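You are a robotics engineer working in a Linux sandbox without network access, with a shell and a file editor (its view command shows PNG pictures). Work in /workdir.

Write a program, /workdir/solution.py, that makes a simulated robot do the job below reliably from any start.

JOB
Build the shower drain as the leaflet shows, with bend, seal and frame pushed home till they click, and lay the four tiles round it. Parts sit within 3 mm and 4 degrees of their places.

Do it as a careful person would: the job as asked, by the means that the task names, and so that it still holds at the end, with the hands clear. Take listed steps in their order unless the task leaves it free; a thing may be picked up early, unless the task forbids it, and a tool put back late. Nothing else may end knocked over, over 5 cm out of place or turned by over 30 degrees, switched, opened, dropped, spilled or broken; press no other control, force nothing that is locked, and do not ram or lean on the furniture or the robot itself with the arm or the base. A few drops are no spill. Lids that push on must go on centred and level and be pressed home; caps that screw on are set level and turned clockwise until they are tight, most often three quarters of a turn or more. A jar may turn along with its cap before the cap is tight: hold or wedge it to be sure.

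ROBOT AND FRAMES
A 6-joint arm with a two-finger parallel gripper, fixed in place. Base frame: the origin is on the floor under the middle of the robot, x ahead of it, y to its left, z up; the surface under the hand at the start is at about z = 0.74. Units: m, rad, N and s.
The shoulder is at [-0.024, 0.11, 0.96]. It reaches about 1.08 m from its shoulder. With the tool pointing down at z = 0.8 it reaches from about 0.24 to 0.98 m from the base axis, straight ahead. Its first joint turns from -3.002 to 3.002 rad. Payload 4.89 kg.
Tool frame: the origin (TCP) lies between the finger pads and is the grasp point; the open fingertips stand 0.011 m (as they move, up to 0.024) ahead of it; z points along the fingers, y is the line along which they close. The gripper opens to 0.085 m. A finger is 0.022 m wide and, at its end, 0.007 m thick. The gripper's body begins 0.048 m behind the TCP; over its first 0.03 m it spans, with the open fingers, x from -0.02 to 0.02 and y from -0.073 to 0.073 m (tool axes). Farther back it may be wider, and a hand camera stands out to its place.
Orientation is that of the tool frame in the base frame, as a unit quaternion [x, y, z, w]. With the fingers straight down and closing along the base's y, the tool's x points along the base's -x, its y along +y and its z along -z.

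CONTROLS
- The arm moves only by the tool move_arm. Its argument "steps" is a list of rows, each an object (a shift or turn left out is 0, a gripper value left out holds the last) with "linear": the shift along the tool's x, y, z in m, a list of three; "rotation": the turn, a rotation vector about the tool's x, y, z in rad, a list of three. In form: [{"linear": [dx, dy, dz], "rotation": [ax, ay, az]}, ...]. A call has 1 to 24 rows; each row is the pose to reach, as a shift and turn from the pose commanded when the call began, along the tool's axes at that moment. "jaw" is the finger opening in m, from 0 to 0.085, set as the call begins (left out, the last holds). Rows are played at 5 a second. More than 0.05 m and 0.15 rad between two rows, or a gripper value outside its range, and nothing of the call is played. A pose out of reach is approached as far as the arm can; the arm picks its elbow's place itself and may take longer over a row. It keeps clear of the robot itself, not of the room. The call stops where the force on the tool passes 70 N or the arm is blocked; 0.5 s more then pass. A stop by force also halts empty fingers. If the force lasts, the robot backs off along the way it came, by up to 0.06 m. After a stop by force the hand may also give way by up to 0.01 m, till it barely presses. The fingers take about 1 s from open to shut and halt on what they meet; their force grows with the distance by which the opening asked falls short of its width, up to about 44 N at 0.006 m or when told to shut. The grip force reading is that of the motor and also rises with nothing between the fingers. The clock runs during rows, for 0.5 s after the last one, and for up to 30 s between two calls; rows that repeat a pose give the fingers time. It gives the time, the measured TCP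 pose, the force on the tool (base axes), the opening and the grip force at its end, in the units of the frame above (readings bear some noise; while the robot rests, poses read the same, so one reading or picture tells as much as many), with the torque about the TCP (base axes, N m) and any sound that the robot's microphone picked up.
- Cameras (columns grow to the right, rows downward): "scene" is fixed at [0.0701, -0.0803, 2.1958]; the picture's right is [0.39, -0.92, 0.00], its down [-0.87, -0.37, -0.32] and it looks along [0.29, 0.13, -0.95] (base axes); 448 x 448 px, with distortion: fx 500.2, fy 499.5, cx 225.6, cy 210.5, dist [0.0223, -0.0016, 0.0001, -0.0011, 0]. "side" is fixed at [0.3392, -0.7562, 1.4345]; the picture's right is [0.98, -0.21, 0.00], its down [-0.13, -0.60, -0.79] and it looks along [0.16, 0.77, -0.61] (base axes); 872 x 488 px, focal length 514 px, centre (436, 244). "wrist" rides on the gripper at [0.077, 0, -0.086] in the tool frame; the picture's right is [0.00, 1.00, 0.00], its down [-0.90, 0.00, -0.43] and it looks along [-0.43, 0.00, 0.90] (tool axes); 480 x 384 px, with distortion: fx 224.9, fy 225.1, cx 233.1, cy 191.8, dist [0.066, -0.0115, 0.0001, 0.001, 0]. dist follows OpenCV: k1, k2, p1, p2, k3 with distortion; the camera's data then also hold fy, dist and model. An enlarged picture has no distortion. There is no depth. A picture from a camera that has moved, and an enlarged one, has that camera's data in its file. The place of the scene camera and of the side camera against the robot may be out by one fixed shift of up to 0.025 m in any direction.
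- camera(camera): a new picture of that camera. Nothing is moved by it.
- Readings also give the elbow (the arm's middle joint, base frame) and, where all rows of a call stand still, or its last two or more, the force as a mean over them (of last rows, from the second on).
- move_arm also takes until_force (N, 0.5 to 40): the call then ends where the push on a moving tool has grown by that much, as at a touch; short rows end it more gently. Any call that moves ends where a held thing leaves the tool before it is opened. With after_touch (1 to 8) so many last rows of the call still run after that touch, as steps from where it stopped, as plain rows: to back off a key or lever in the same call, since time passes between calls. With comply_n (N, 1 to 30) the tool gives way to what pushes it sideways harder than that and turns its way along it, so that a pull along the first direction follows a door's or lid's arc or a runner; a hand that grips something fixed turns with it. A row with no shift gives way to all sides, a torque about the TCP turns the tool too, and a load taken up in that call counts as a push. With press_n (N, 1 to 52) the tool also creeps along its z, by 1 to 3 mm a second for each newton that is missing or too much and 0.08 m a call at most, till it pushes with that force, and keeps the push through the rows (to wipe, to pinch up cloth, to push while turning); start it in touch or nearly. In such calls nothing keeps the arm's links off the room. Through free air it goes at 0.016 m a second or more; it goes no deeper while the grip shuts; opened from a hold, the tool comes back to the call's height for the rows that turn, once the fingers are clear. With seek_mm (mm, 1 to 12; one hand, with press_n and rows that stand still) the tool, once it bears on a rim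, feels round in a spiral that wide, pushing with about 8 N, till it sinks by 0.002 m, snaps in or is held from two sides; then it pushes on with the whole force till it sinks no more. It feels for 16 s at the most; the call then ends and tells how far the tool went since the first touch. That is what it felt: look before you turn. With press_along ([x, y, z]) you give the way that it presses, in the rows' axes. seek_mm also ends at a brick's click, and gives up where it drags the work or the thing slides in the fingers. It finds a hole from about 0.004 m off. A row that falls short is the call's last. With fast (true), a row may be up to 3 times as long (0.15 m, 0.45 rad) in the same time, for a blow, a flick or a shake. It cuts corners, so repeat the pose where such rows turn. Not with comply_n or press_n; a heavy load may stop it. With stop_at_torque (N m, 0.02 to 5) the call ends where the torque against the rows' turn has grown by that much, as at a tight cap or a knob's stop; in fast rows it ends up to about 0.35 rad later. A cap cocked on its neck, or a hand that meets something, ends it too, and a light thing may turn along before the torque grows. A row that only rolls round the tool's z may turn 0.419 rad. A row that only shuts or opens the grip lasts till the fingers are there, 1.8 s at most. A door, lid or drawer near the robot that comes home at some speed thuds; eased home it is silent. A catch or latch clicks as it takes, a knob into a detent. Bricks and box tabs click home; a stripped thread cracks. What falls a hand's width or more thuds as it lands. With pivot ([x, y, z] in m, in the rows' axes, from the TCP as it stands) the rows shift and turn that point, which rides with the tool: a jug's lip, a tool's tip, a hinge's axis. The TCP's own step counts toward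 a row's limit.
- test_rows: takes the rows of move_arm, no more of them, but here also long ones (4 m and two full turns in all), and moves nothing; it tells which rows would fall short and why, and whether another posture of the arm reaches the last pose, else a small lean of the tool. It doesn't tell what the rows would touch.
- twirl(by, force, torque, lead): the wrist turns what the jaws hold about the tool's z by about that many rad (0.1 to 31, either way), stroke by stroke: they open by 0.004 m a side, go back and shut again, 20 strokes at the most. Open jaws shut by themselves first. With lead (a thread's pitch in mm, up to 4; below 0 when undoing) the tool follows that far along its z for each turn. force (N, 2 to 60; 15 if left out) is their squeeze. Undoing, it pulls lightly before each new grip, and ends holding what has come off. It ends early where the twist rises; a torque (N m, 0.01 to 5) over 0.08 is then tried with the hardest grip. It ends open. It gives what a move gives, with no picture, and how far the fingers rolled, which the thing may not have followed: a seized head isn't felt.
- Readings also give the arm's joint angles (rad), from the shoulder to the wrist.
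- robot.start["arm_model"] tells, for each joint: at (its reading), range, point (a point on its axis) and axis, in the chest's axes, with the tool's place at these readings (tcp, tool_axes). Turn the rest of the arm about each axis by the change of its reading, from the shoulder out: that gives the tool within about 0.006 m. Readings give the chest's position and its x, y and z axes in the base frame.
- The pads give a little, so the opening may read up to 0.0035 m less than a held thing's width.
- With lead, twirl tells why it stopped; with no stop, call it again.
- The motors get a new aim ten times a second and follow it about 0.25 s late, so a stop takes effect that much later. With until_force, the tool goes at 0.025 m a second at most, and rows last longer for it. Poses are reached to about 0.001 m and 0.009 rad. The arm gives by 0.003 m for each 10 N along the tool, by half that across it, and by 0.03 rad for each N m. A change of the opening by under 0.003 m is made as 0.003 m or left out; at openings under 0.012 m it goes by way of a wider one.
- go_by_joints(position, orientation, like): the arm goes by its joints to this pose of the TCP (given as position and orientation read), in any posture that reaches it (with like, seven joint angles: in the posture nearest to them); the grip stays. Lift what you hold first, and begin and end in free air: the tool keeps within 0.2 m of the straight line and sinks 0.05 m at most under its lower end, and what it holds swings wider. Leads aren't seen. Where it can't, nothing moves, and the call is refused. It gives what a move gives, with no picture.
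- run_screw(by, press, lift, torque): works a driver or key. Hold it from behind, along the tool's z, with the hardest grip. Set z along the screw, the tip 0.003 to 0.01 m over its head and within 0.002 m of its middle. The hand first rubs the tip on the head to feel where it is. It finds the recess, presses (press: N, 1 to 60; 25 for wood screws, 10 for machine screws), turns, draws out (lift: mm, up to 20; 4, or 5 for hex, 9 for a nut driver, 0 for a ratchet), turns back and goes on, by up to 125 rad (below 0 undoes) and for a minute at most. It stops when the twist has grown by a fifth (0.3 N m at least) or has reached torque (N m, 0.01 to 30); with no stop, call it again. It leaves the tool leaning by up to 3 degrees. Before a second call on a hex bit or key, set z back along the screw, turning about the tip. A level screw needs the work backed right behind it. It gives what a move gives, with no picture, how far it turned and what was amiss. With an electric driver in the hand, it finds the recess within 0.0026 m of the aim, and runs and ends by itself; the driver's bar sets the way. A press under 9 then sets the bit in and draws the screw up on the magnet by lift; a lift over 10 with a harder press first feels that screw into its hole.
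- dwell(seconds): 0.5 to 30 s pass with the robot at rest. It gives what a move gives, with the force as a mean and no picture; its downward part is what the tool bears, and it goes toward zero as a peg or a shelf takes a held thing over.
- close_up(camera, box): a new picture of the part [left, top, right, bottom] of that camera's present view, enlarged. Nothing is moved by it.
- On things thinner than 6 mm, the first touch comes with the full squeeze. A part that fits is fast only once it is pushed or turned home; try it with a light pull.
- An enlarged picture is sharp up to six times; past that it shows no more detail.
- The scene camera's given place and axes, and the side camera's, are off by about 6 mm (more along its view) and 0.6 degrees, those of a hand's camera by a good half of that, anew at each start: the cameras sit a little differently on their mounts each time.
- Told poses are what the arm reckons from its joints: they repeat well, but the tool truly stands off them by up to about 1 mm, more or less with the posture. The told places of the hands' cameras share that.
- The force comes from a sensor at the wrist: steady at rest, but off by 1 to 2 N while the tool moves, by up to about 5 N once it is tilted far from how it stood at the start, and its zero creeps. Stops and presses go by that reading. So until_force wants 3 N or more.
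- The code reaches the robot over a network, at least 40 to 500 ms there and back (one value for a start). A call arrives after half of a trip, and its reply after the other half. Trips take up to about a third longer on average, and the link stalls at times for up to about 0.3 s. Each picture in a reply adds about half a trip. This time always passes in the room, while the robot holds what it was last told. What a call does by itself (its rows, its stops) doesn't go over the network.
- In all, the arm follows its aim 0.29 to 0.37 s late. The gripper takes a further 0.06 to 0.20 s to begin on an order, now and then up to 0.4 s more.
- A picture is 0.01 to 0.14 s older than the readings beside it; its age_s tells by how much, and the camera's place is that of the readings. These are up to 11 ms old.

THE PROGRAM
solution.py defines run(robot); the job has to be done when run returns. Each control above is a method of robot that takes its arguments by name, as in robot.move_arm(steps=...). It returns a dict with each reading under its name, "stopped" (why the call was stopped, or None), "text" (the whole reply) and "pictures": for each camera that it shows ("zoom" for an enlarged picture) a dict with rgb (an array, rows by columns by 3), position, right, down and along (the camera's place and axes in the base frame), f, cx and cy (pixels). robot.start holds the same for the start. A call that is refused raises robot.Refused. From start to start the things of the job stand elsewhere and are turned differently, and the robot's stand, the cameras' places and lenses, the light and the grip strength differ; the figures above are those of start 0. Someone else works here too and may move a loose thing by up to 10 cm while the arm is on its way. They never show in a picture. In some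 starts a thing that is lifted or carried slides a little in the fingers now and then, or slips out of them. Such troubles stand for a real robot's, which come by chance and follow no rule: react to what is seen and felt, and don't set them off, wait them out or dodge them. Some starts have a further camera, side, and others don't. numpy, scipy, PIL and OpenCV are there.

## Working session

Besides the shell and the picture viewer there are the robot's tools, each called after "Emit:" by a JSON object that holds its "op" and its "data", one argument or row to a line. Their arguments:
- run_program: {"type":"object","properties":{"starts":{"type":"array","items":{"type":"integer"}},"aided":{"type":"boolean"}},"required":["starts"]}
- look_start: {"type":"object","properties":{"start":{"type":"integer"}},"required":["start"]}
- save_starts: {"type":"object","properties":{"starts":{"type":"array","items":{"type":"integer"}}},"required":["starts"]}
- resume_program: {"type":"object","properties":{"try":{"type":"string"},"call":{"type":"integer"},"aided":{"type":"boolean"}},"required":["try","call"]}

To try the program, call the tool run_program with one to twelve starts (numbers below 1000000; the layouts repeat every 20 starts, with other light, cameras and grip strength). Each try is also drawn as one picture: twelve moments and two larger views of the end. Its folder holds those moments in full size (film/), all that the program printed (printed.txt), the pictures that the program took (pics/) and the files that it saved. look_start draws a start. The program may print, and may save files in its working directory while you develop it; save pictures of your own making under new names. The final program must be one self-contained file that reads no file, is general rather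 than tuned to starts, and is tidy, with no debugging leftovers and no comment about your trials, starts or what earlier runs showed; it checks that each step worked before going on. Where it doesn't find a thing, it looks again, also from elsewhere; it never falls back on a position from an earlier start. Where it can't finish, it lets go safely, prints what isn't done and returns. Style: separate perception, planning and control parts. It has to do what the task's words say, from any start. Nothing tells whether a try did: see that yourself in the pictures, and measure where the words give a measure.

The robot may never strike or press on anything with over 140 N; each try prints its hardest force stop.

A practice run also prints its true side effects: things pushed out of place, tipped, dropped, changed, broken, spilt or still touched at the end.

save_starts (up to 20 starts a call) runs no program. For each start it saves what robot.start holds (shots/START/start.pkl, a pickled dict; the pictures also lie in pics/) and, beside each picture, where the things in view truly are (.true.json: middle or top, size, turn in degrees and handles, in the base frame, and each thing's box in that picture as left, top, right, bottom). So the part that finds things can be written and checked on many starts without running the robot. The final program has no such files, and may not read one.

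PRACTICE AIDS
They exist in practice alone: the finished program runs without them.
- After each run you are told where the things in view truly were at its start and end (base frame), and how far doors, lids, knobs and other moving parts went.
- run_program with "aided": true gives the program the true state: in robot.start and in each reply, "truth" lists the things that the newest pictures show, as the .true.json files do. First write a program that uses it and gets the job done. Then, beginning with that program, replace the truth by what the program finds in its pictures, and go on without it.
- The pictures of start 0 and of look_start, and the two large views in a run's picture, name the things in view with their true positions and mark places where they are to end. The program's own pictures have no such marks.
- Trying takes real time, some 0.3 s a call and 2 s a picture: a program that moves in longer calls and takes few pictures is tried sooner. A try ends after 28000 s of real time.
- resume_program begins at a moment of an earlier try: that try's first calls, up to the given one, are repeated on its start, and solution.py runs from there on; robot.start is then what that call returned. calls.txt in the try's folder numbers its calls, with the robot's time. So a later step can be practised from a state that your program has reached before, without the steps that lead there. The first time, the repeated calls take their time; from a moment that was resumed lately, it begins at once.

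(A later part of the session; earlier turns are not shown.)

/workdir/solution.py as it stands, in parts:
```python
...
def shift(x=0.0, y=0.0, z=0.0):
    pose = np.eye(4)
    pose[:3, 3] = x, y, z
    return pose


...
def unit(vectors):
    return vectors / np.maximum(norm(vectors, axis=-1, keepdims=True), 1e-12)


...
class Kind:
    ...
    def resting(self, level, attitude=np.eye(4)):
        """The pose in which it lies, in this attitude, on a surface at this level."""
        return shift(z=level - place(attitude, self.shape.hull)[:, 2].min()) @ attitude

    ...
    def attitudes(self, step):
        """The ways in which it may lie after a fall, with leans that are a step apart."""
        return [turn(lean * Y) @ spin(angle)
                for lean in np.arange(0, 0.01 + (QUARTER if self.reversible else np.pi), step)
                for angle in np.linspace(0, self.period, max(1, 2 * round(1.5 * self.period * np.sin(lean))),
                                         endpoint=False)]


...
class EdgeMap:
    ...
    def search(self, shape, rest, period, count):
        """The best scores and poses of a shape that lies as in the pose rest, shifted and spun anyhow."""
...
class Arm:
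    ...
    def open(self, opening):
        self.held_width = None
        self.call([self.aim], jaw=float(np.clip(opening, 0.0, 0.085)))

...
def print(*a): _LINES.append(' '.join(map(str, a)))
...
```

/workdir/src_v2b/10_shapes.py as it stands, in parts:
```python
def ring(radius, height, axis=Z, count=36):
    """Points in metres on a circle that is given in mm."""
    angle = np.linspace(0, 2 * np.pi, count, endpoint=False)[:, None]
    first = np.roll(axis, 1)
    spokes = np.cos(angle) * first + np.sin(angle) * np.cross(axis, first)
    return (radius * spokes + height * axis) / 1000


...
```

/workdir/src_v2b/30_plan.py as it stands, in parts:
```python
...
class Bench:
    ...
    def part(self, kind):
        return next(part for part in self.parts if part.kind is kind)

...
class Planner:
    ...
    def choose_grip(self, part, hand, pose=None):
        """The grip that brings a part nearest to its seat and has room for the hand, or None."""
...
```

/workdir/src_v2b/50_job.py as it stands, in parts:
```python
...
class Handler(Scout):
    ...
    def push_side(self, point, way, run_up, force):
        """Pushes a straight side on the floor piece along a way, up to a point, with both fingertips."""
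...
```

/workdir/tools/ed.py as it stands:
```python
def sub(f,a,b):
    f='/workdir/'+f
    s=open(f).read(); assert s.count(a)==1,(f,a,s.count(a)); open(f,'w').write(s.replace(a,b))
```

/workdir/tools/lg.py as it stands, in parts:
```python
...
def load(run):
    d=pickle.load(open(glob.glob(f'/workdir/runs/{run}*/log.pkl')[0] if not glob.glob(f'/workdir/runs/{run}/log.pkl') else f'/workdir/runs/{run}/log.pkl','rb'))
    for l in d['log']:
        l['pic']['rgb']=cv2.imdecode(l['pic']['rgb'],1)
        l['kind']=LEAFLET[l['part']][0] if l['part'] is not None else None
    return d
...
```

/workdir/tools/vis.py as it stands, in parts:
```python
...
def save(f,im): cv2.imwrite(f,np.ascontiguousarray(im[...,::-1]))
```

```bash
cd /workdir; rm -rf src_v2b; cp -r src src_v2b; python3 tools/odd.py 025
```

```text
== 025_start126
      touches 3
#157 p39 measure frame 0.71 OFF [-0.1 0. 0.2] tw-0.9 t0.6 T0
#255 p59 measure blue tile 0.83 OFF [0.5 2.1 5.5] tw-1.4 t5.6 T0 0
#312 p68 drag [-27.7 16. ]
#319 p71 spot white tile 0.89 (684.4 185.7 745.5 h0.0 t0.0) T0 0
#323 p73 measure white tile 0.99 (684.2 185.8 745.6 h0.1 t0.0) T0 0
real 815 s cpu 130 s
== 025_start131
#128 p37 measure frame 0.71 OFF [ 0.1 -0.2 -0. ] tw-1.0 t0.8 T0
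real 747 s cpu 131 s
== 025_start132
#68 p23 check_hold bend moved [-0.3 -0.4 1.1] [-1.3 -2.3 0.3] [0.9, 0.66, 0.63]
#93 p28 check_hold seal moved [-1.3 0.1 5.8] [-3.8 0.2 0. ] [0.86, 0.54, 0.54]
#131 p36 measure frame 0.83 OFF [ 0.2 -0.1 0.8] tw-4.0 t0.3 T0
#243 go_over [0.4176, 0.1257, 0.8887] F[-0.3, -0.3, -0.1] w28.9/1 row 3: the held thing left the tool
#251 p60 spot blue tile 0.89 (418.3 126.0 745.6 h174.6 t0.0) T0 0
#255 p62 measure blue tile 0.89 (418.1 126.1 745.7 h174.7 t0.0) T0 0
#332 p74 grasp white tile NOFIT cost 2.19 lean 8 roll 0.25 w49.9
#370 p78 drag [-0. -1.7]
real 900 s cpu 113 s
== 025_start133
real 717 s cpu 84 s
== 025_start134
#212 p55 check_hold blue tile moved [-2.6 -0.9 0.2] [0.2 1.8 0. ] [0.97, 0.78, 0.76]
real 615 s cpu 82 s
== 025_start135
#120 p34 check_hold frame moved [ 0.3 -0.3 -0. ] [-0.2 -0. -0.2] [0.75, 0.75, 0.74]
#128 p36 measure frame 0.65 OFF [0.3 0.5 1.2] tw1.5 t0.3 T0
#150 p40 check_hold trap cup moved [-0.2 -0.9 4.8] [-0.1 -0. -0. ] [0.94, 0.53, 0.51]
#166 go_over [0.8226, -0.4472, 0.8988] F[-0.6, -0.4, 0.1] w13.9/2 row 2: the held thing left the tool
#174 p46 spot dip tube 0.80 (894.5 -518.8 761.1 h-89.1 t176.4) T
#178 p48 measure dip tube 0.96 (895.1 -519.6 761.3 h115.5 t179.8) T
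#182 p48 grasp dip tube NOFIT cost 8.00 lean 52 roll -0.19 w34.0
#189 p48 set_aside dip tube (487.1 -552.6 740.6 h165.0 t0.0) True
#196 p51 spot dip tube 0.96 (493.2 -533.7 761.5 h52.8 t73.2) T74
#200 p53 measure dip tube 0.80 (493.3 -533.7 761.9 h52.7 t72.9) T74
#204 p53 grasp dip tube NOFIT cost 1.79 lean 25 roll -1.34 w53.6
#257 travel [0.72, -0.0223, 0.8875] F[-0.5, -0.7, 0.3] w0.0/37 row 12: the held thing left the tool
#265 p65 spot grate 0.78 (704.8 -67.4 834.9 h88.7 t0.7) T0
#269 p67 measure grate 0.86 (705.2 -67.6 835.0 h88.7 t0.2) T0
#319 go_over [0.5183, 0.199, 0.8885] F[-0.6, -0.3, -0.6] w34.3/1 thud row 3: the held thing left the tool
#327 p78 spot blue tile 0.79 (517.5 199.5 745.6 h161.8 t0.0) T0 0
#331 p80 measure blue tile 0.77 (517.4 199.7 745.7 h161.8 t0.0) T0 0
#388 p89 check_hold white tile moved [-0.2 -0.9 0. ] [0.3 0. 0. ] [0.65, 0.64, 0.64]
real 1060 s cpu 231 s
== 025_start136
#81 p24 check_hold bend moved [-0.1 -0.2 1. ] [ 0.5 -2.6 0.1] [0.85, 0.85, 0.85]
#255 p59 measure blue tile 0.90 OFF [-1.1 -1.2 -0.1] tw-0.5 t0.0 T0 0
real 803 s cpu 104 s
== 025_start137
#128 p36 measure frame 0.80 OFF [-0.2 -0.1 1.2] tw-2.6 t0.6 T0
real 766 s cpu 121 s
== 025_start138
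#138 p38 grasp trap cup raised fits cost 0.00 lean 0 roll 0.03 w22.1
trap cup: the fingers closed to 0 mm, not 10 mm
#145 p41 measure trap cup NONE T0
#151 p44 spot trap cup 0.96 (451.7 -178.4 772.4 h8.2 t0.0) T0
#155 p46 measure trap cup 0.89 (451.5 -178.0 772.3 h12.3 t0.0) T0
real 753 s cpu 100 s
== 025_start139
#67 p23 check_hold bend moved [-0.3 0.4 1.6] [-1.5 -2.5 0.5] [0.88, 0.63, 0.6]
#120 p33 grasp frame raised fits cost 0.60 lean 0 roll -0.82 w36.1
frame: the fingers closed to 0 mm, not 24 mm
#123 p34 look_closely frame NONE [0.06]
#127 p36 measure frame NONE T0
#133 p39 spot frame 0.86 (658.3 -270.2 759.4 h11.2 t0.0) T0
#137 p41 measure frame 0.76 (658.3 -270.1 759.4 h10.8 t0.0) T0
#145 p42 check_hold frame moved [-0.5 -0.1 2.3] [ 3.4 -0.1 -0.5] [0.86, 0.64, 0.53]
#249 p64 check_hold blue tile moved [ 0.1 -0.7 5.5] [0.2 0.7 0.1] [1.0, 0.87, 0.82]
#293 grasp [0.6708, 0.2952, 0.762] F[-5.2, 0.4, 15.1] w49.9/52
#321 p76 check_hold white tile moved [0.1 0.6 3. ] [-0. -0.9 0. ] [0.95, 0.87, 0.81]
real 812 s cpu 96 s
```

```bash
cd /workdir && cat build.sh && wc -l src/* && bash build.sh final && wc -l solution.py && tail -30 solution.py && python -m pyflakes solution.py 2>&1 | head; awk 'length>120' solution.py | wc -l
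```

```text
#!/bin/bash
cd /workdir
if [ "$1" = final ]; then cat src/*.py > solution.py; else cat src/*.py tools/tail.py $1 > solution.py; fi
python3 -c "import ast;ast.parse(open('solution.py').read());exec(open('solution.py').read())"
   90 src/00_head.py
  271 src/10_shapes.py
  111 src/15_kit.py
  279 src/20_see.py
  185 src/25_find.py
  440 src/30_plan.py
  130 src/40_arm.py
  493 src/50_job.py
 1999 total
1999 solution.py

    def build(self):
        self.find_board()
        self.take_stock()
        for part in self.bench.parts:
            self.install(part)
        for part in self.bench.parts:
            if part.kind in (BEND, GRATE) + TILES:
                part.corrections += 3
                self.install(part)

    def finish(self):
        """Lets go of whatever is held, takes the hand clear, and tells what is left to do."""
        if self.bench is None:
            print('Not done: all steps')
            return
        for step in (self.empty_hand, self.put_down, lambda: self.go_over(shift(z=0.1) @ self.arm.aim)):
            with suppress(Setback):
                step()
        left = [part.kind.name for part in self.bench.parts if not part.done]
        print('Not done: ' + ', '.join(left) if left else 'The drain is built and the tiles are laid.')


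def run(robot):
    fitter = Fitter(robot)
    try:
        fitter.build()
    except (Setback, Defeat) as reason:
        print(f'Stopping: {reason}')
    fitter.finish()
python3.13: No module named pyflakes
4
```

```bash
cd /workdir && ls runs | tail -30; ls runs/024_start129 runs/024_start129/pics | head -40
```

```text
021_start17
022_start11
022_start12
022_start13
022_start14
022_start15
022_start16
022_start17
022_start6
023_start6
024_start120
024_start121
024_start122
024_start123
024_start124
024_start125
024_start127
024_start128
024_start129
024_start130
025_start126
025_start131
025_start132
025_start133
025_start134
025_start135
025_start136
025_start137
025_start138
025_start139
runs/024_start129:
calls.txt
film
film.png
log.pkl
log.txt
pics
printed.txt
solution.py

runs/024_start129/pics:
000_scene.json
000_scene.png
000_side.json
000_side.png
000_wrist.json
000_wrist.png
001_wrist.json
001_wrist.png
003_wrist.json
003_wrist.png
006_wrist.json
006_wrist.png
008_wrist.json
008_wrist.png
011_wrist.json
011_wrist.png
013_wrist.json
013_wrist.png
016_wrist.json
016_wrist.png
018_wrist.json
018_wrist.png
021_wrist.json
021_wrist.png
023_wrist.json
023_wrist.png
025_wrist.json
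025_wrist.png
028_wrist.json
```

```bash
cd /workdir && awk 'length>120 {print FILENAME": "FNR": "length}' src/*.py; python - <<'E'
import ast,re
src=open('solution.py').read()
t=ast.parse(src)
names=set()
for n in ast.walk(t):
    if isinstance(n,(ast.Import,ast.ImportFrom)):
        for a in n.names: names.add((a.asname or a.name).split('.')[0])
    if isinstance(n,(ast.FunctionDef,ast.ClassDef)): names.add(n.name)
for n in t.body:
    if isinstance(n,ast.Assign):
        for x in ast.walk(n.targets[0]):
            if isinstance(x,ast.Name): names.add(x.id)
for k in sorted(names):
    if len(re.findall(r'\b'+k+r'\b',src))<2: print('unused',k)
print([l for l in src.splitlines() if re.search(r'truth|open\(|pickle|start \d|run \d',l)])
E
ls shots; ls shots/9/pics; cat tools/mont.py
```

```text
src/10_shapes.py: 82: 123
src/30_plan.py: 222: 121
src/30_plan.py: 373: 126
src/50_job.py: 402: 122
['            self.open(before)', '    def open(self, opening):', '        self.arm.open(self.arm.opening + play)']
0
1
10
11
12
13
14
15
16
17
18
19
2
3
4
5
6
7
8
9
000_scene.json
000_scene.png
000_scene.true.json
000_side.json
000_side.png
000_side.true.json
000_wrist.json
000_wrist.png
000_wrist.true.json
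import sys
from PIL import Image, ImageDraw
def mont(files, out, cols=3, scale=1.0, label=True):
    ims=[Image.open(f).convert('RGB') for f in files]
    ims=[i.resize((int(i.width*scale),int(i.height*scale)),Image.LANCZOS) for i in ims]
    w=max(i.width for i in ims); h=max(i.height for i in ims)
    rows=(len(ims)+cols-1)//cols
    M=Image.new('RGB',(w*cols,h*rows))
    d=ImageDraw.Draw(M)
    for k,i in enumerate(ims):
        M.paste(i,((k%cols)*w,(k//cols)*h))
        if label: d.text(((k%cols)*w+2,(k//cols)*h+2),'/'.join(files[k].split('/')[-3:]).replace('/pics',''),fill=(255,255,0))
    M.save(out)
if __name__=='__main__':
    mont(sys.argv[4:],sys.argv[1],int(sys.argv[2]),float(sys.argv[3]))
```

View /workdir/runs/024_start129/pics/000_side.png

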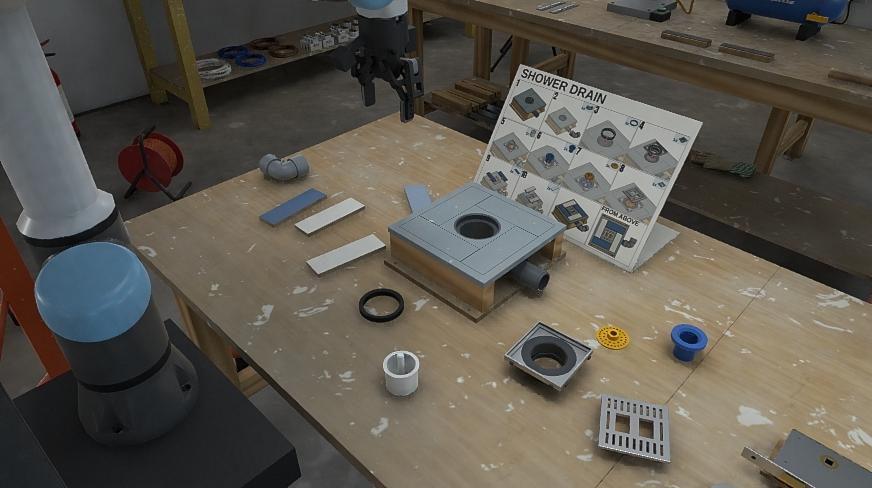

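```bash
cd /workdir && python - <<'E'
from PIL import Image
import json
a=Image.open('runs/024_start129/pics/000_side.png').convert('RGB').crop((465,55,715,280)).resize((875,787),Image.LANCZOS)
t=json.load(open('shots/0/pics/000_side.true.json'))
L=t if isinstance(t,list) else t.get('things',t)
box=None
for x in (L if isinstance(L,list) else L.values()):
    if 'leaflet' in json.dumps(x): print(x); box=x.get('box')
b=Image.open('shots/0/pics/000_side.png').convert('RGB').crop(tuple(int(v) for v in box)).resize((875,787),Image.LANCZOS)
M=Image.new('RGB',(1750,787));M.paste(a,(0,0));M.paste(b,(875,0));M.save('tmp/a.png')
E
sed -n 80,84p src/10_shapes.py; sed -n 220,224p src/30_plan.py; sed -n 371,375p src/30_plan.py; sed -n 400,404p src/50_job.py
```

```text
        self.flanks.append((radius / 1000, spine / 1000, unit(np.gradient(spine, axis=0))))
        self.solids.append(lambda points: (norm(points[..., None, :] - balls, axis=-1) < 0.00099 * radius).any(-1))
        self.hull = np.vstack([self.hull] + [centre + ring(radius, 0, axis, 16) for centre in balls for axis in (X, Y, Z)])

    def contains(self, points):
        """The ways in which a part may lie round a point, on the bench or on other things: flat, or anyhow."""
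        heights = (0, 0.01, 0.02, 0.042, BOARD_HEIGHT, BOARD_HEIGHT + 0.01) if flat else (0, 0.025, 0.06, BOARD_HEIGHT)
        return [kind.resting(self.level + height, attitude) for attitude in kind.attitudes(np.pi if flat else np.pi / 12)
                for height in heights if height < 0.05 or self.over_board(point, 0.17)]

                tool = next((tool for tool in tools if self.linkage.reaches(shift(*way) @ tool)), None)
                stays = self.bench.over_board(part.middle + way, -0.01) or hull[:, 2].min() < self.bench.top - 0.01
                if tool is not None and stays and self.choose_grip(part, hand, shift(*unit(way) * length / 1000) @ part.pose):
                    return tool, way
        raise Setback('the fingers cannot get at it')
        elif part.kind is FRAME and aside < 0.003 and tilt(part.pose) < 0.06 and abs(part.twist) > 0.04:
            for way in self.bench.board[:3, :2].T:
                self.push_side(self.bench.board[:3, 3] - 0.044 * way + height * Z, way, 0.033, 25 if part.clicked else 12)
        elif part.kind in (SEAL, FRAME) and aside < 0.005 and height < 0.015 and tilt(part.pose) < 0.2:
            self.press_home()Traceback (most recent call last):
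  File "<stdin>", line 9, in <module>
TypeError: 'NoneType' object is not iterable
```

View /workdir/tmp/a.png

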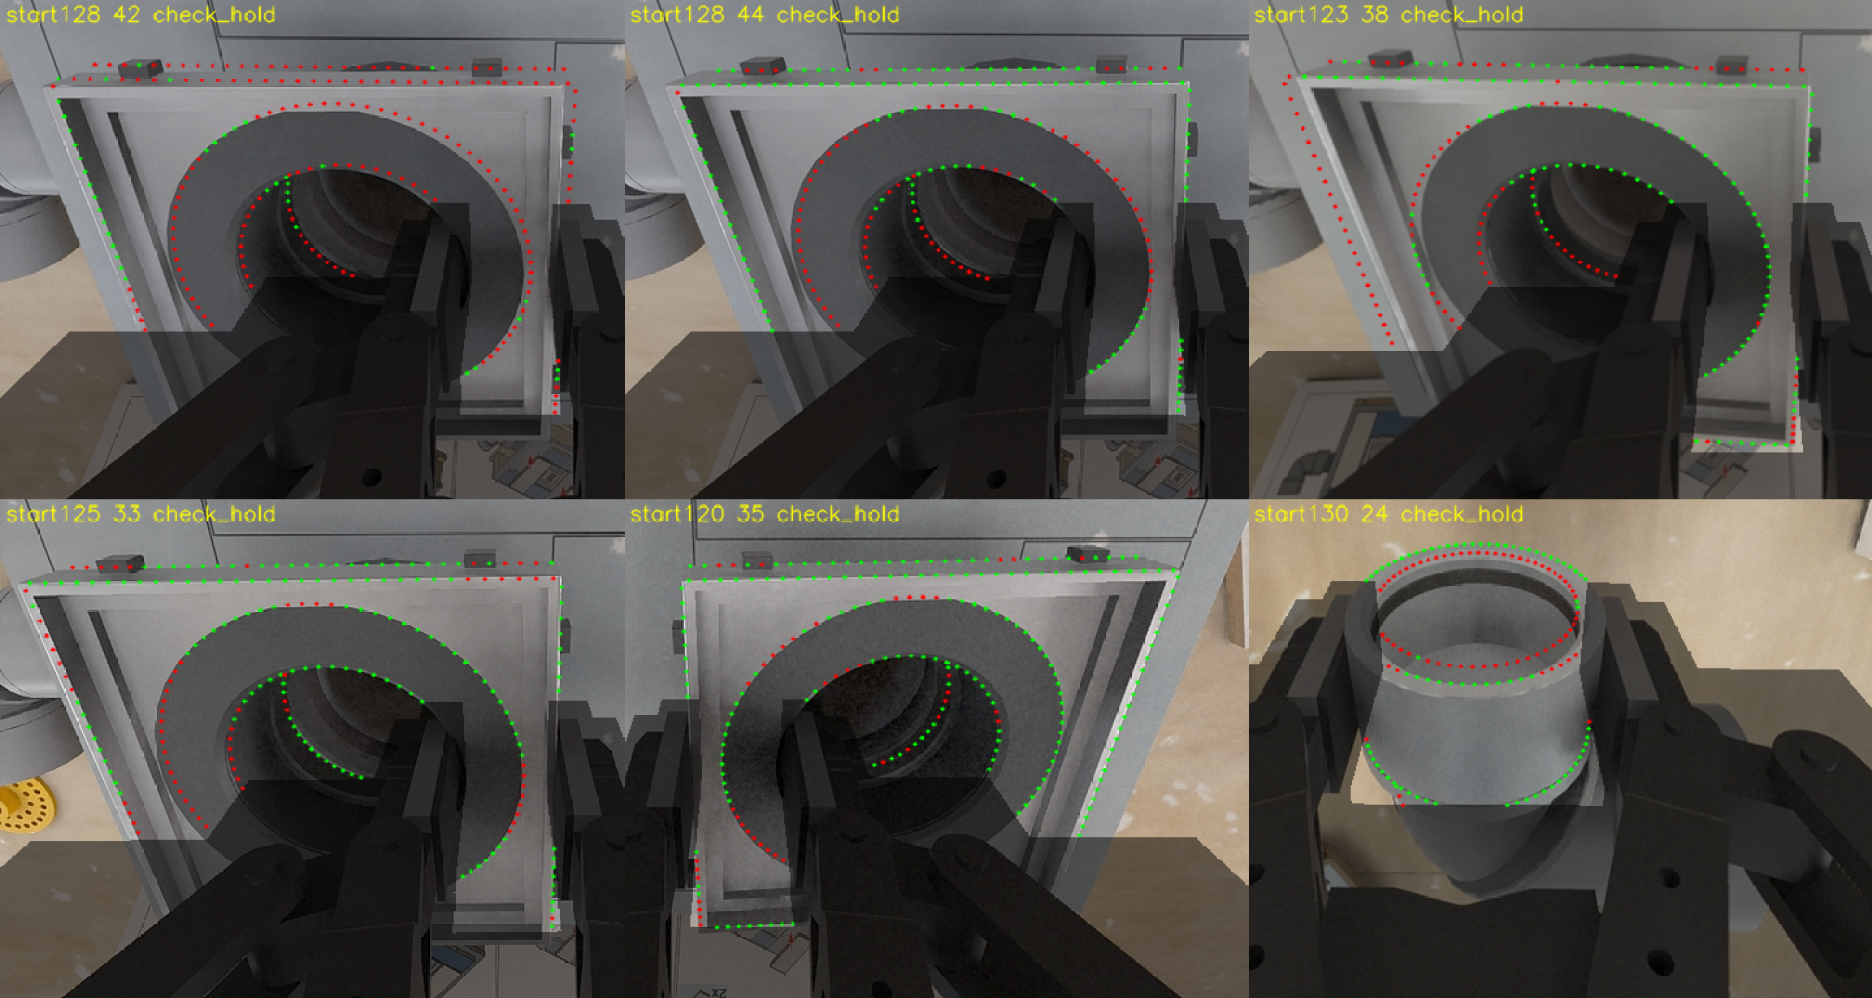

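```bash
cd /workdir && python - <<'E'
from PIL import Image
a=Image.open('runs/024_start129/pics/000_side.png').convert('RGB').crop((465,55,715,280)).resize((875,787),Image.LANCZOS)
b=Image.open('shots/0/pics/000_side.png').convert('RGB')
print(b.size)
b=b.crop((440,20,780,326)).resize((875,787),Image.LANCZOS)
M=Image.new('RGB',(1750,787));M.paste(a,(0,0));M.paste(b,(875,0));M.save('tmp/leaf9.png')
E
```

```text
(872, 488)
```

View /workdir/tmp/leaf9.png

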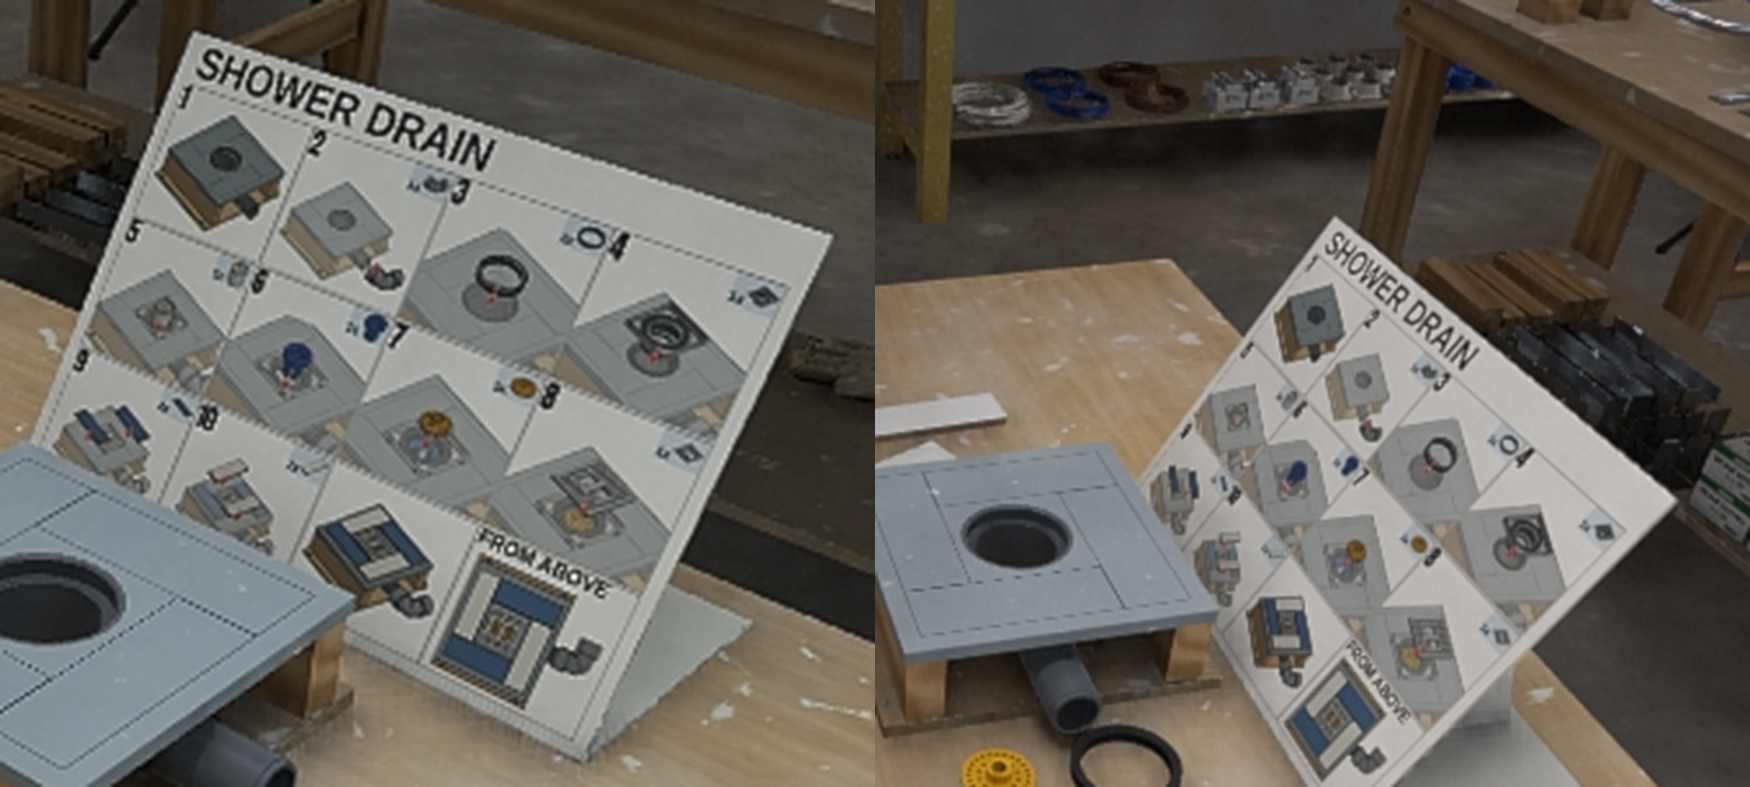

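```bash
cd /workdir && cat tools/ed.py && python - <<'E'
import sys; sys.path.insert(0,'tools')
from ed import sub
E
sed -n 352,376p src/30_plan.py; sed -n 392,412p src/50_job.py
```

```text
def sub(f,a,b):
    f='/workdir/'+f
    s=open(f).read(); assert s.count(a)==1,(f,a,s.count(a)); open(f,'w').write(s.replace(a,b))
        roof = roof[roof[:, 2] > hull[:, 2].max()]
        if apart(part.pose, bench.board) < 0.06 or level_gap(hull, roof) > 0.005:
            return ORIGIN
        for way in np.vstack([ring(length, 0, count=24) for length in range(5, 90, 5)]):
            if level_gap(hull + way, roof) > 0.007 and self.slides_freely(part, way):
                return way
        return 0.02 * unit((part.middle - bench.board[:3, 3]) * [1, 1, 0])

    def choose_drag(self, part, hand):
        """A pose of the shut fingers on a part, and a level way after which it can be gripped."""
        hull, around = part.hull, self.bench.obstacles(part)
        spot = hull[np.argmax(hull[:, 2] - 0.3 * norm(hull[:, :2] - part.middle[:2], axis=1))]
        tools = [pointing_down(spot + 0.011 * abs(np.sin(pitch)) * Z, yaw, pitch) @ shift(z=-fingertip_lead(0))
                 for pitch, yaw in product((0, 0.3, 0.6, 0.9), ROUND)]
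        tools.sort(key=lambda tool: lean_of(tool) + self.effort(tool, hand))
        tools = [tool for tool in tools if self.clearance(shift(z=0.002) @ tool, 0, around) > 0.003]
        for length in (20, 45, 80):
            ways = [way for way in ring(length + 12, 0, count=12) if self.slides_freely(part, way)]
            for way in sorted(ways, key=lambda way: abs(norm((part.middle + way)[:2]) - 0.6)):
                tool = next((tool for tool in tools if self.linkage.reaches(shift(*way) @ tool)), None)
                stays = self.bench.over_board(part.middle + way, -0.01) or hull[:, 2].min() < self.bench.top - 0.01
                if tool is not None and stays and self.choose_grip(part, hand, shift(*unit(way) * length / 1000) @ part.pose):
                    return tool, way
        raise Setback('the fingers cannot get at it')

        aside, height = norm(part.offset[:2]), part.offset[2]
        if part.kind is BEND and part.within(0.024, 30) and norm(place(inv(part.seat), part.pose[:3, 3])[1:]) < 0.005:
            grip = self.planner.choose_grip(part, self.arm.aim)
            if grip is None:
                raise Setback('the fingers cannot get at it')
            self.grasp(part, grip)
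            self.arm.move(part.seat @ shift(part.offset[0]) @ self.hold, step=0.002)
            self.push_bend_home(part)
        elif part.kind is FRAME and aside < 0.003 and tilt(part.pose) < 0.06 and abs(part.twist) > 0.04:
            for way in self.bench.board[:3, :2].T:
                self.push_side(self.bench.board[:3, 3] - 0.044 * way + height * Z, way, 0.033, 25 if part.clicked else 12)
        elif part.kind in (SEAL, FRAME) and aside < 0.005 and height < 0.015 and tilt(part.pose) < 0.2:
            self.press_home()
        elif part.kind in TILES and part.within(0.025, 15) and height < 0.002:
            self.nudge_tile(part)
        else:
            return False
        part.corrections += 1
        return True

    def shift_part(self, part, to_seat):
```

```bash
cd /workdir && python - <<'E'
import sys; sys.path.insert(0,'tools')
from ed import sub
sub('src/10_shapes.py',"""        self.hull = np.vstack([self.hull] + [centre + ring(radius, 0, axis, 16) for centre in balls for axis in (X, Y, Z)])
""","""        hoops = [centre + ring(radius, 0, axis, 16) for centre in balls for axis in (X, Y, Z)]
        self.hull = np.vstack([self.hull] + hoops)
""")
sub('src/30_plan.py',"""        return [kind.resting(self.level + height, attitude) for attitude in kind.attitudes(np.pi if flat else np.pi / 12)
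""","""        attitudes = kind.attitudes(np.pi if flat else np.pi / 12)
        return [kind.resting(self.level + height, attitude) for attitude in attitudes
""")
sub('src/30_plan.py',"""                if tool is not None and stays and self.choose_grip(part, hand, shift(*unit(way) * length / 1000) @ part.pose):
""","""                dragged = shift(*unit(way) * length / 1000) @ part.pose
                if tool is not None and stays and self.choose_grip(part, hand, dragged):
""")
sub('src/50_job.py',"""            for way in self.bench.board[:3, :2].T:
                self.push_side(self.bench.board[:3, 3] - 0.044 * way + height * Z, way, 0.033, 25 if part.clicked else 12)
""","""            force = 25 if part.clicked else 12
            for way in self.bench.board[:3, :2].T:
                self.push_side(self.bench.board[:3, 3] - 0.044 * way + height * Z, way, 0.033, force)
""")
E
bash build.sh final && awk 'length>120' solution.py | wc -l && wc -l solution.py && md5sum solution.py && rm -rf src_v2c && cp -r src src_v2c
```

```text
0
2003 solution.py
ddfe9351609e3f4a30ba7bce6deee2db  solution.py
```

```bash
cd /workdir && md5sum solution.py && cat src/*.py | md5sum && ls runs | tail -3
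```

```text
ddfe9351609e3f4a30ba7bce6deee2db  solution.py
ddfe9351609e3f4a30ba7bce6deee2db  -
025_start137
025_start138
025_start139
```

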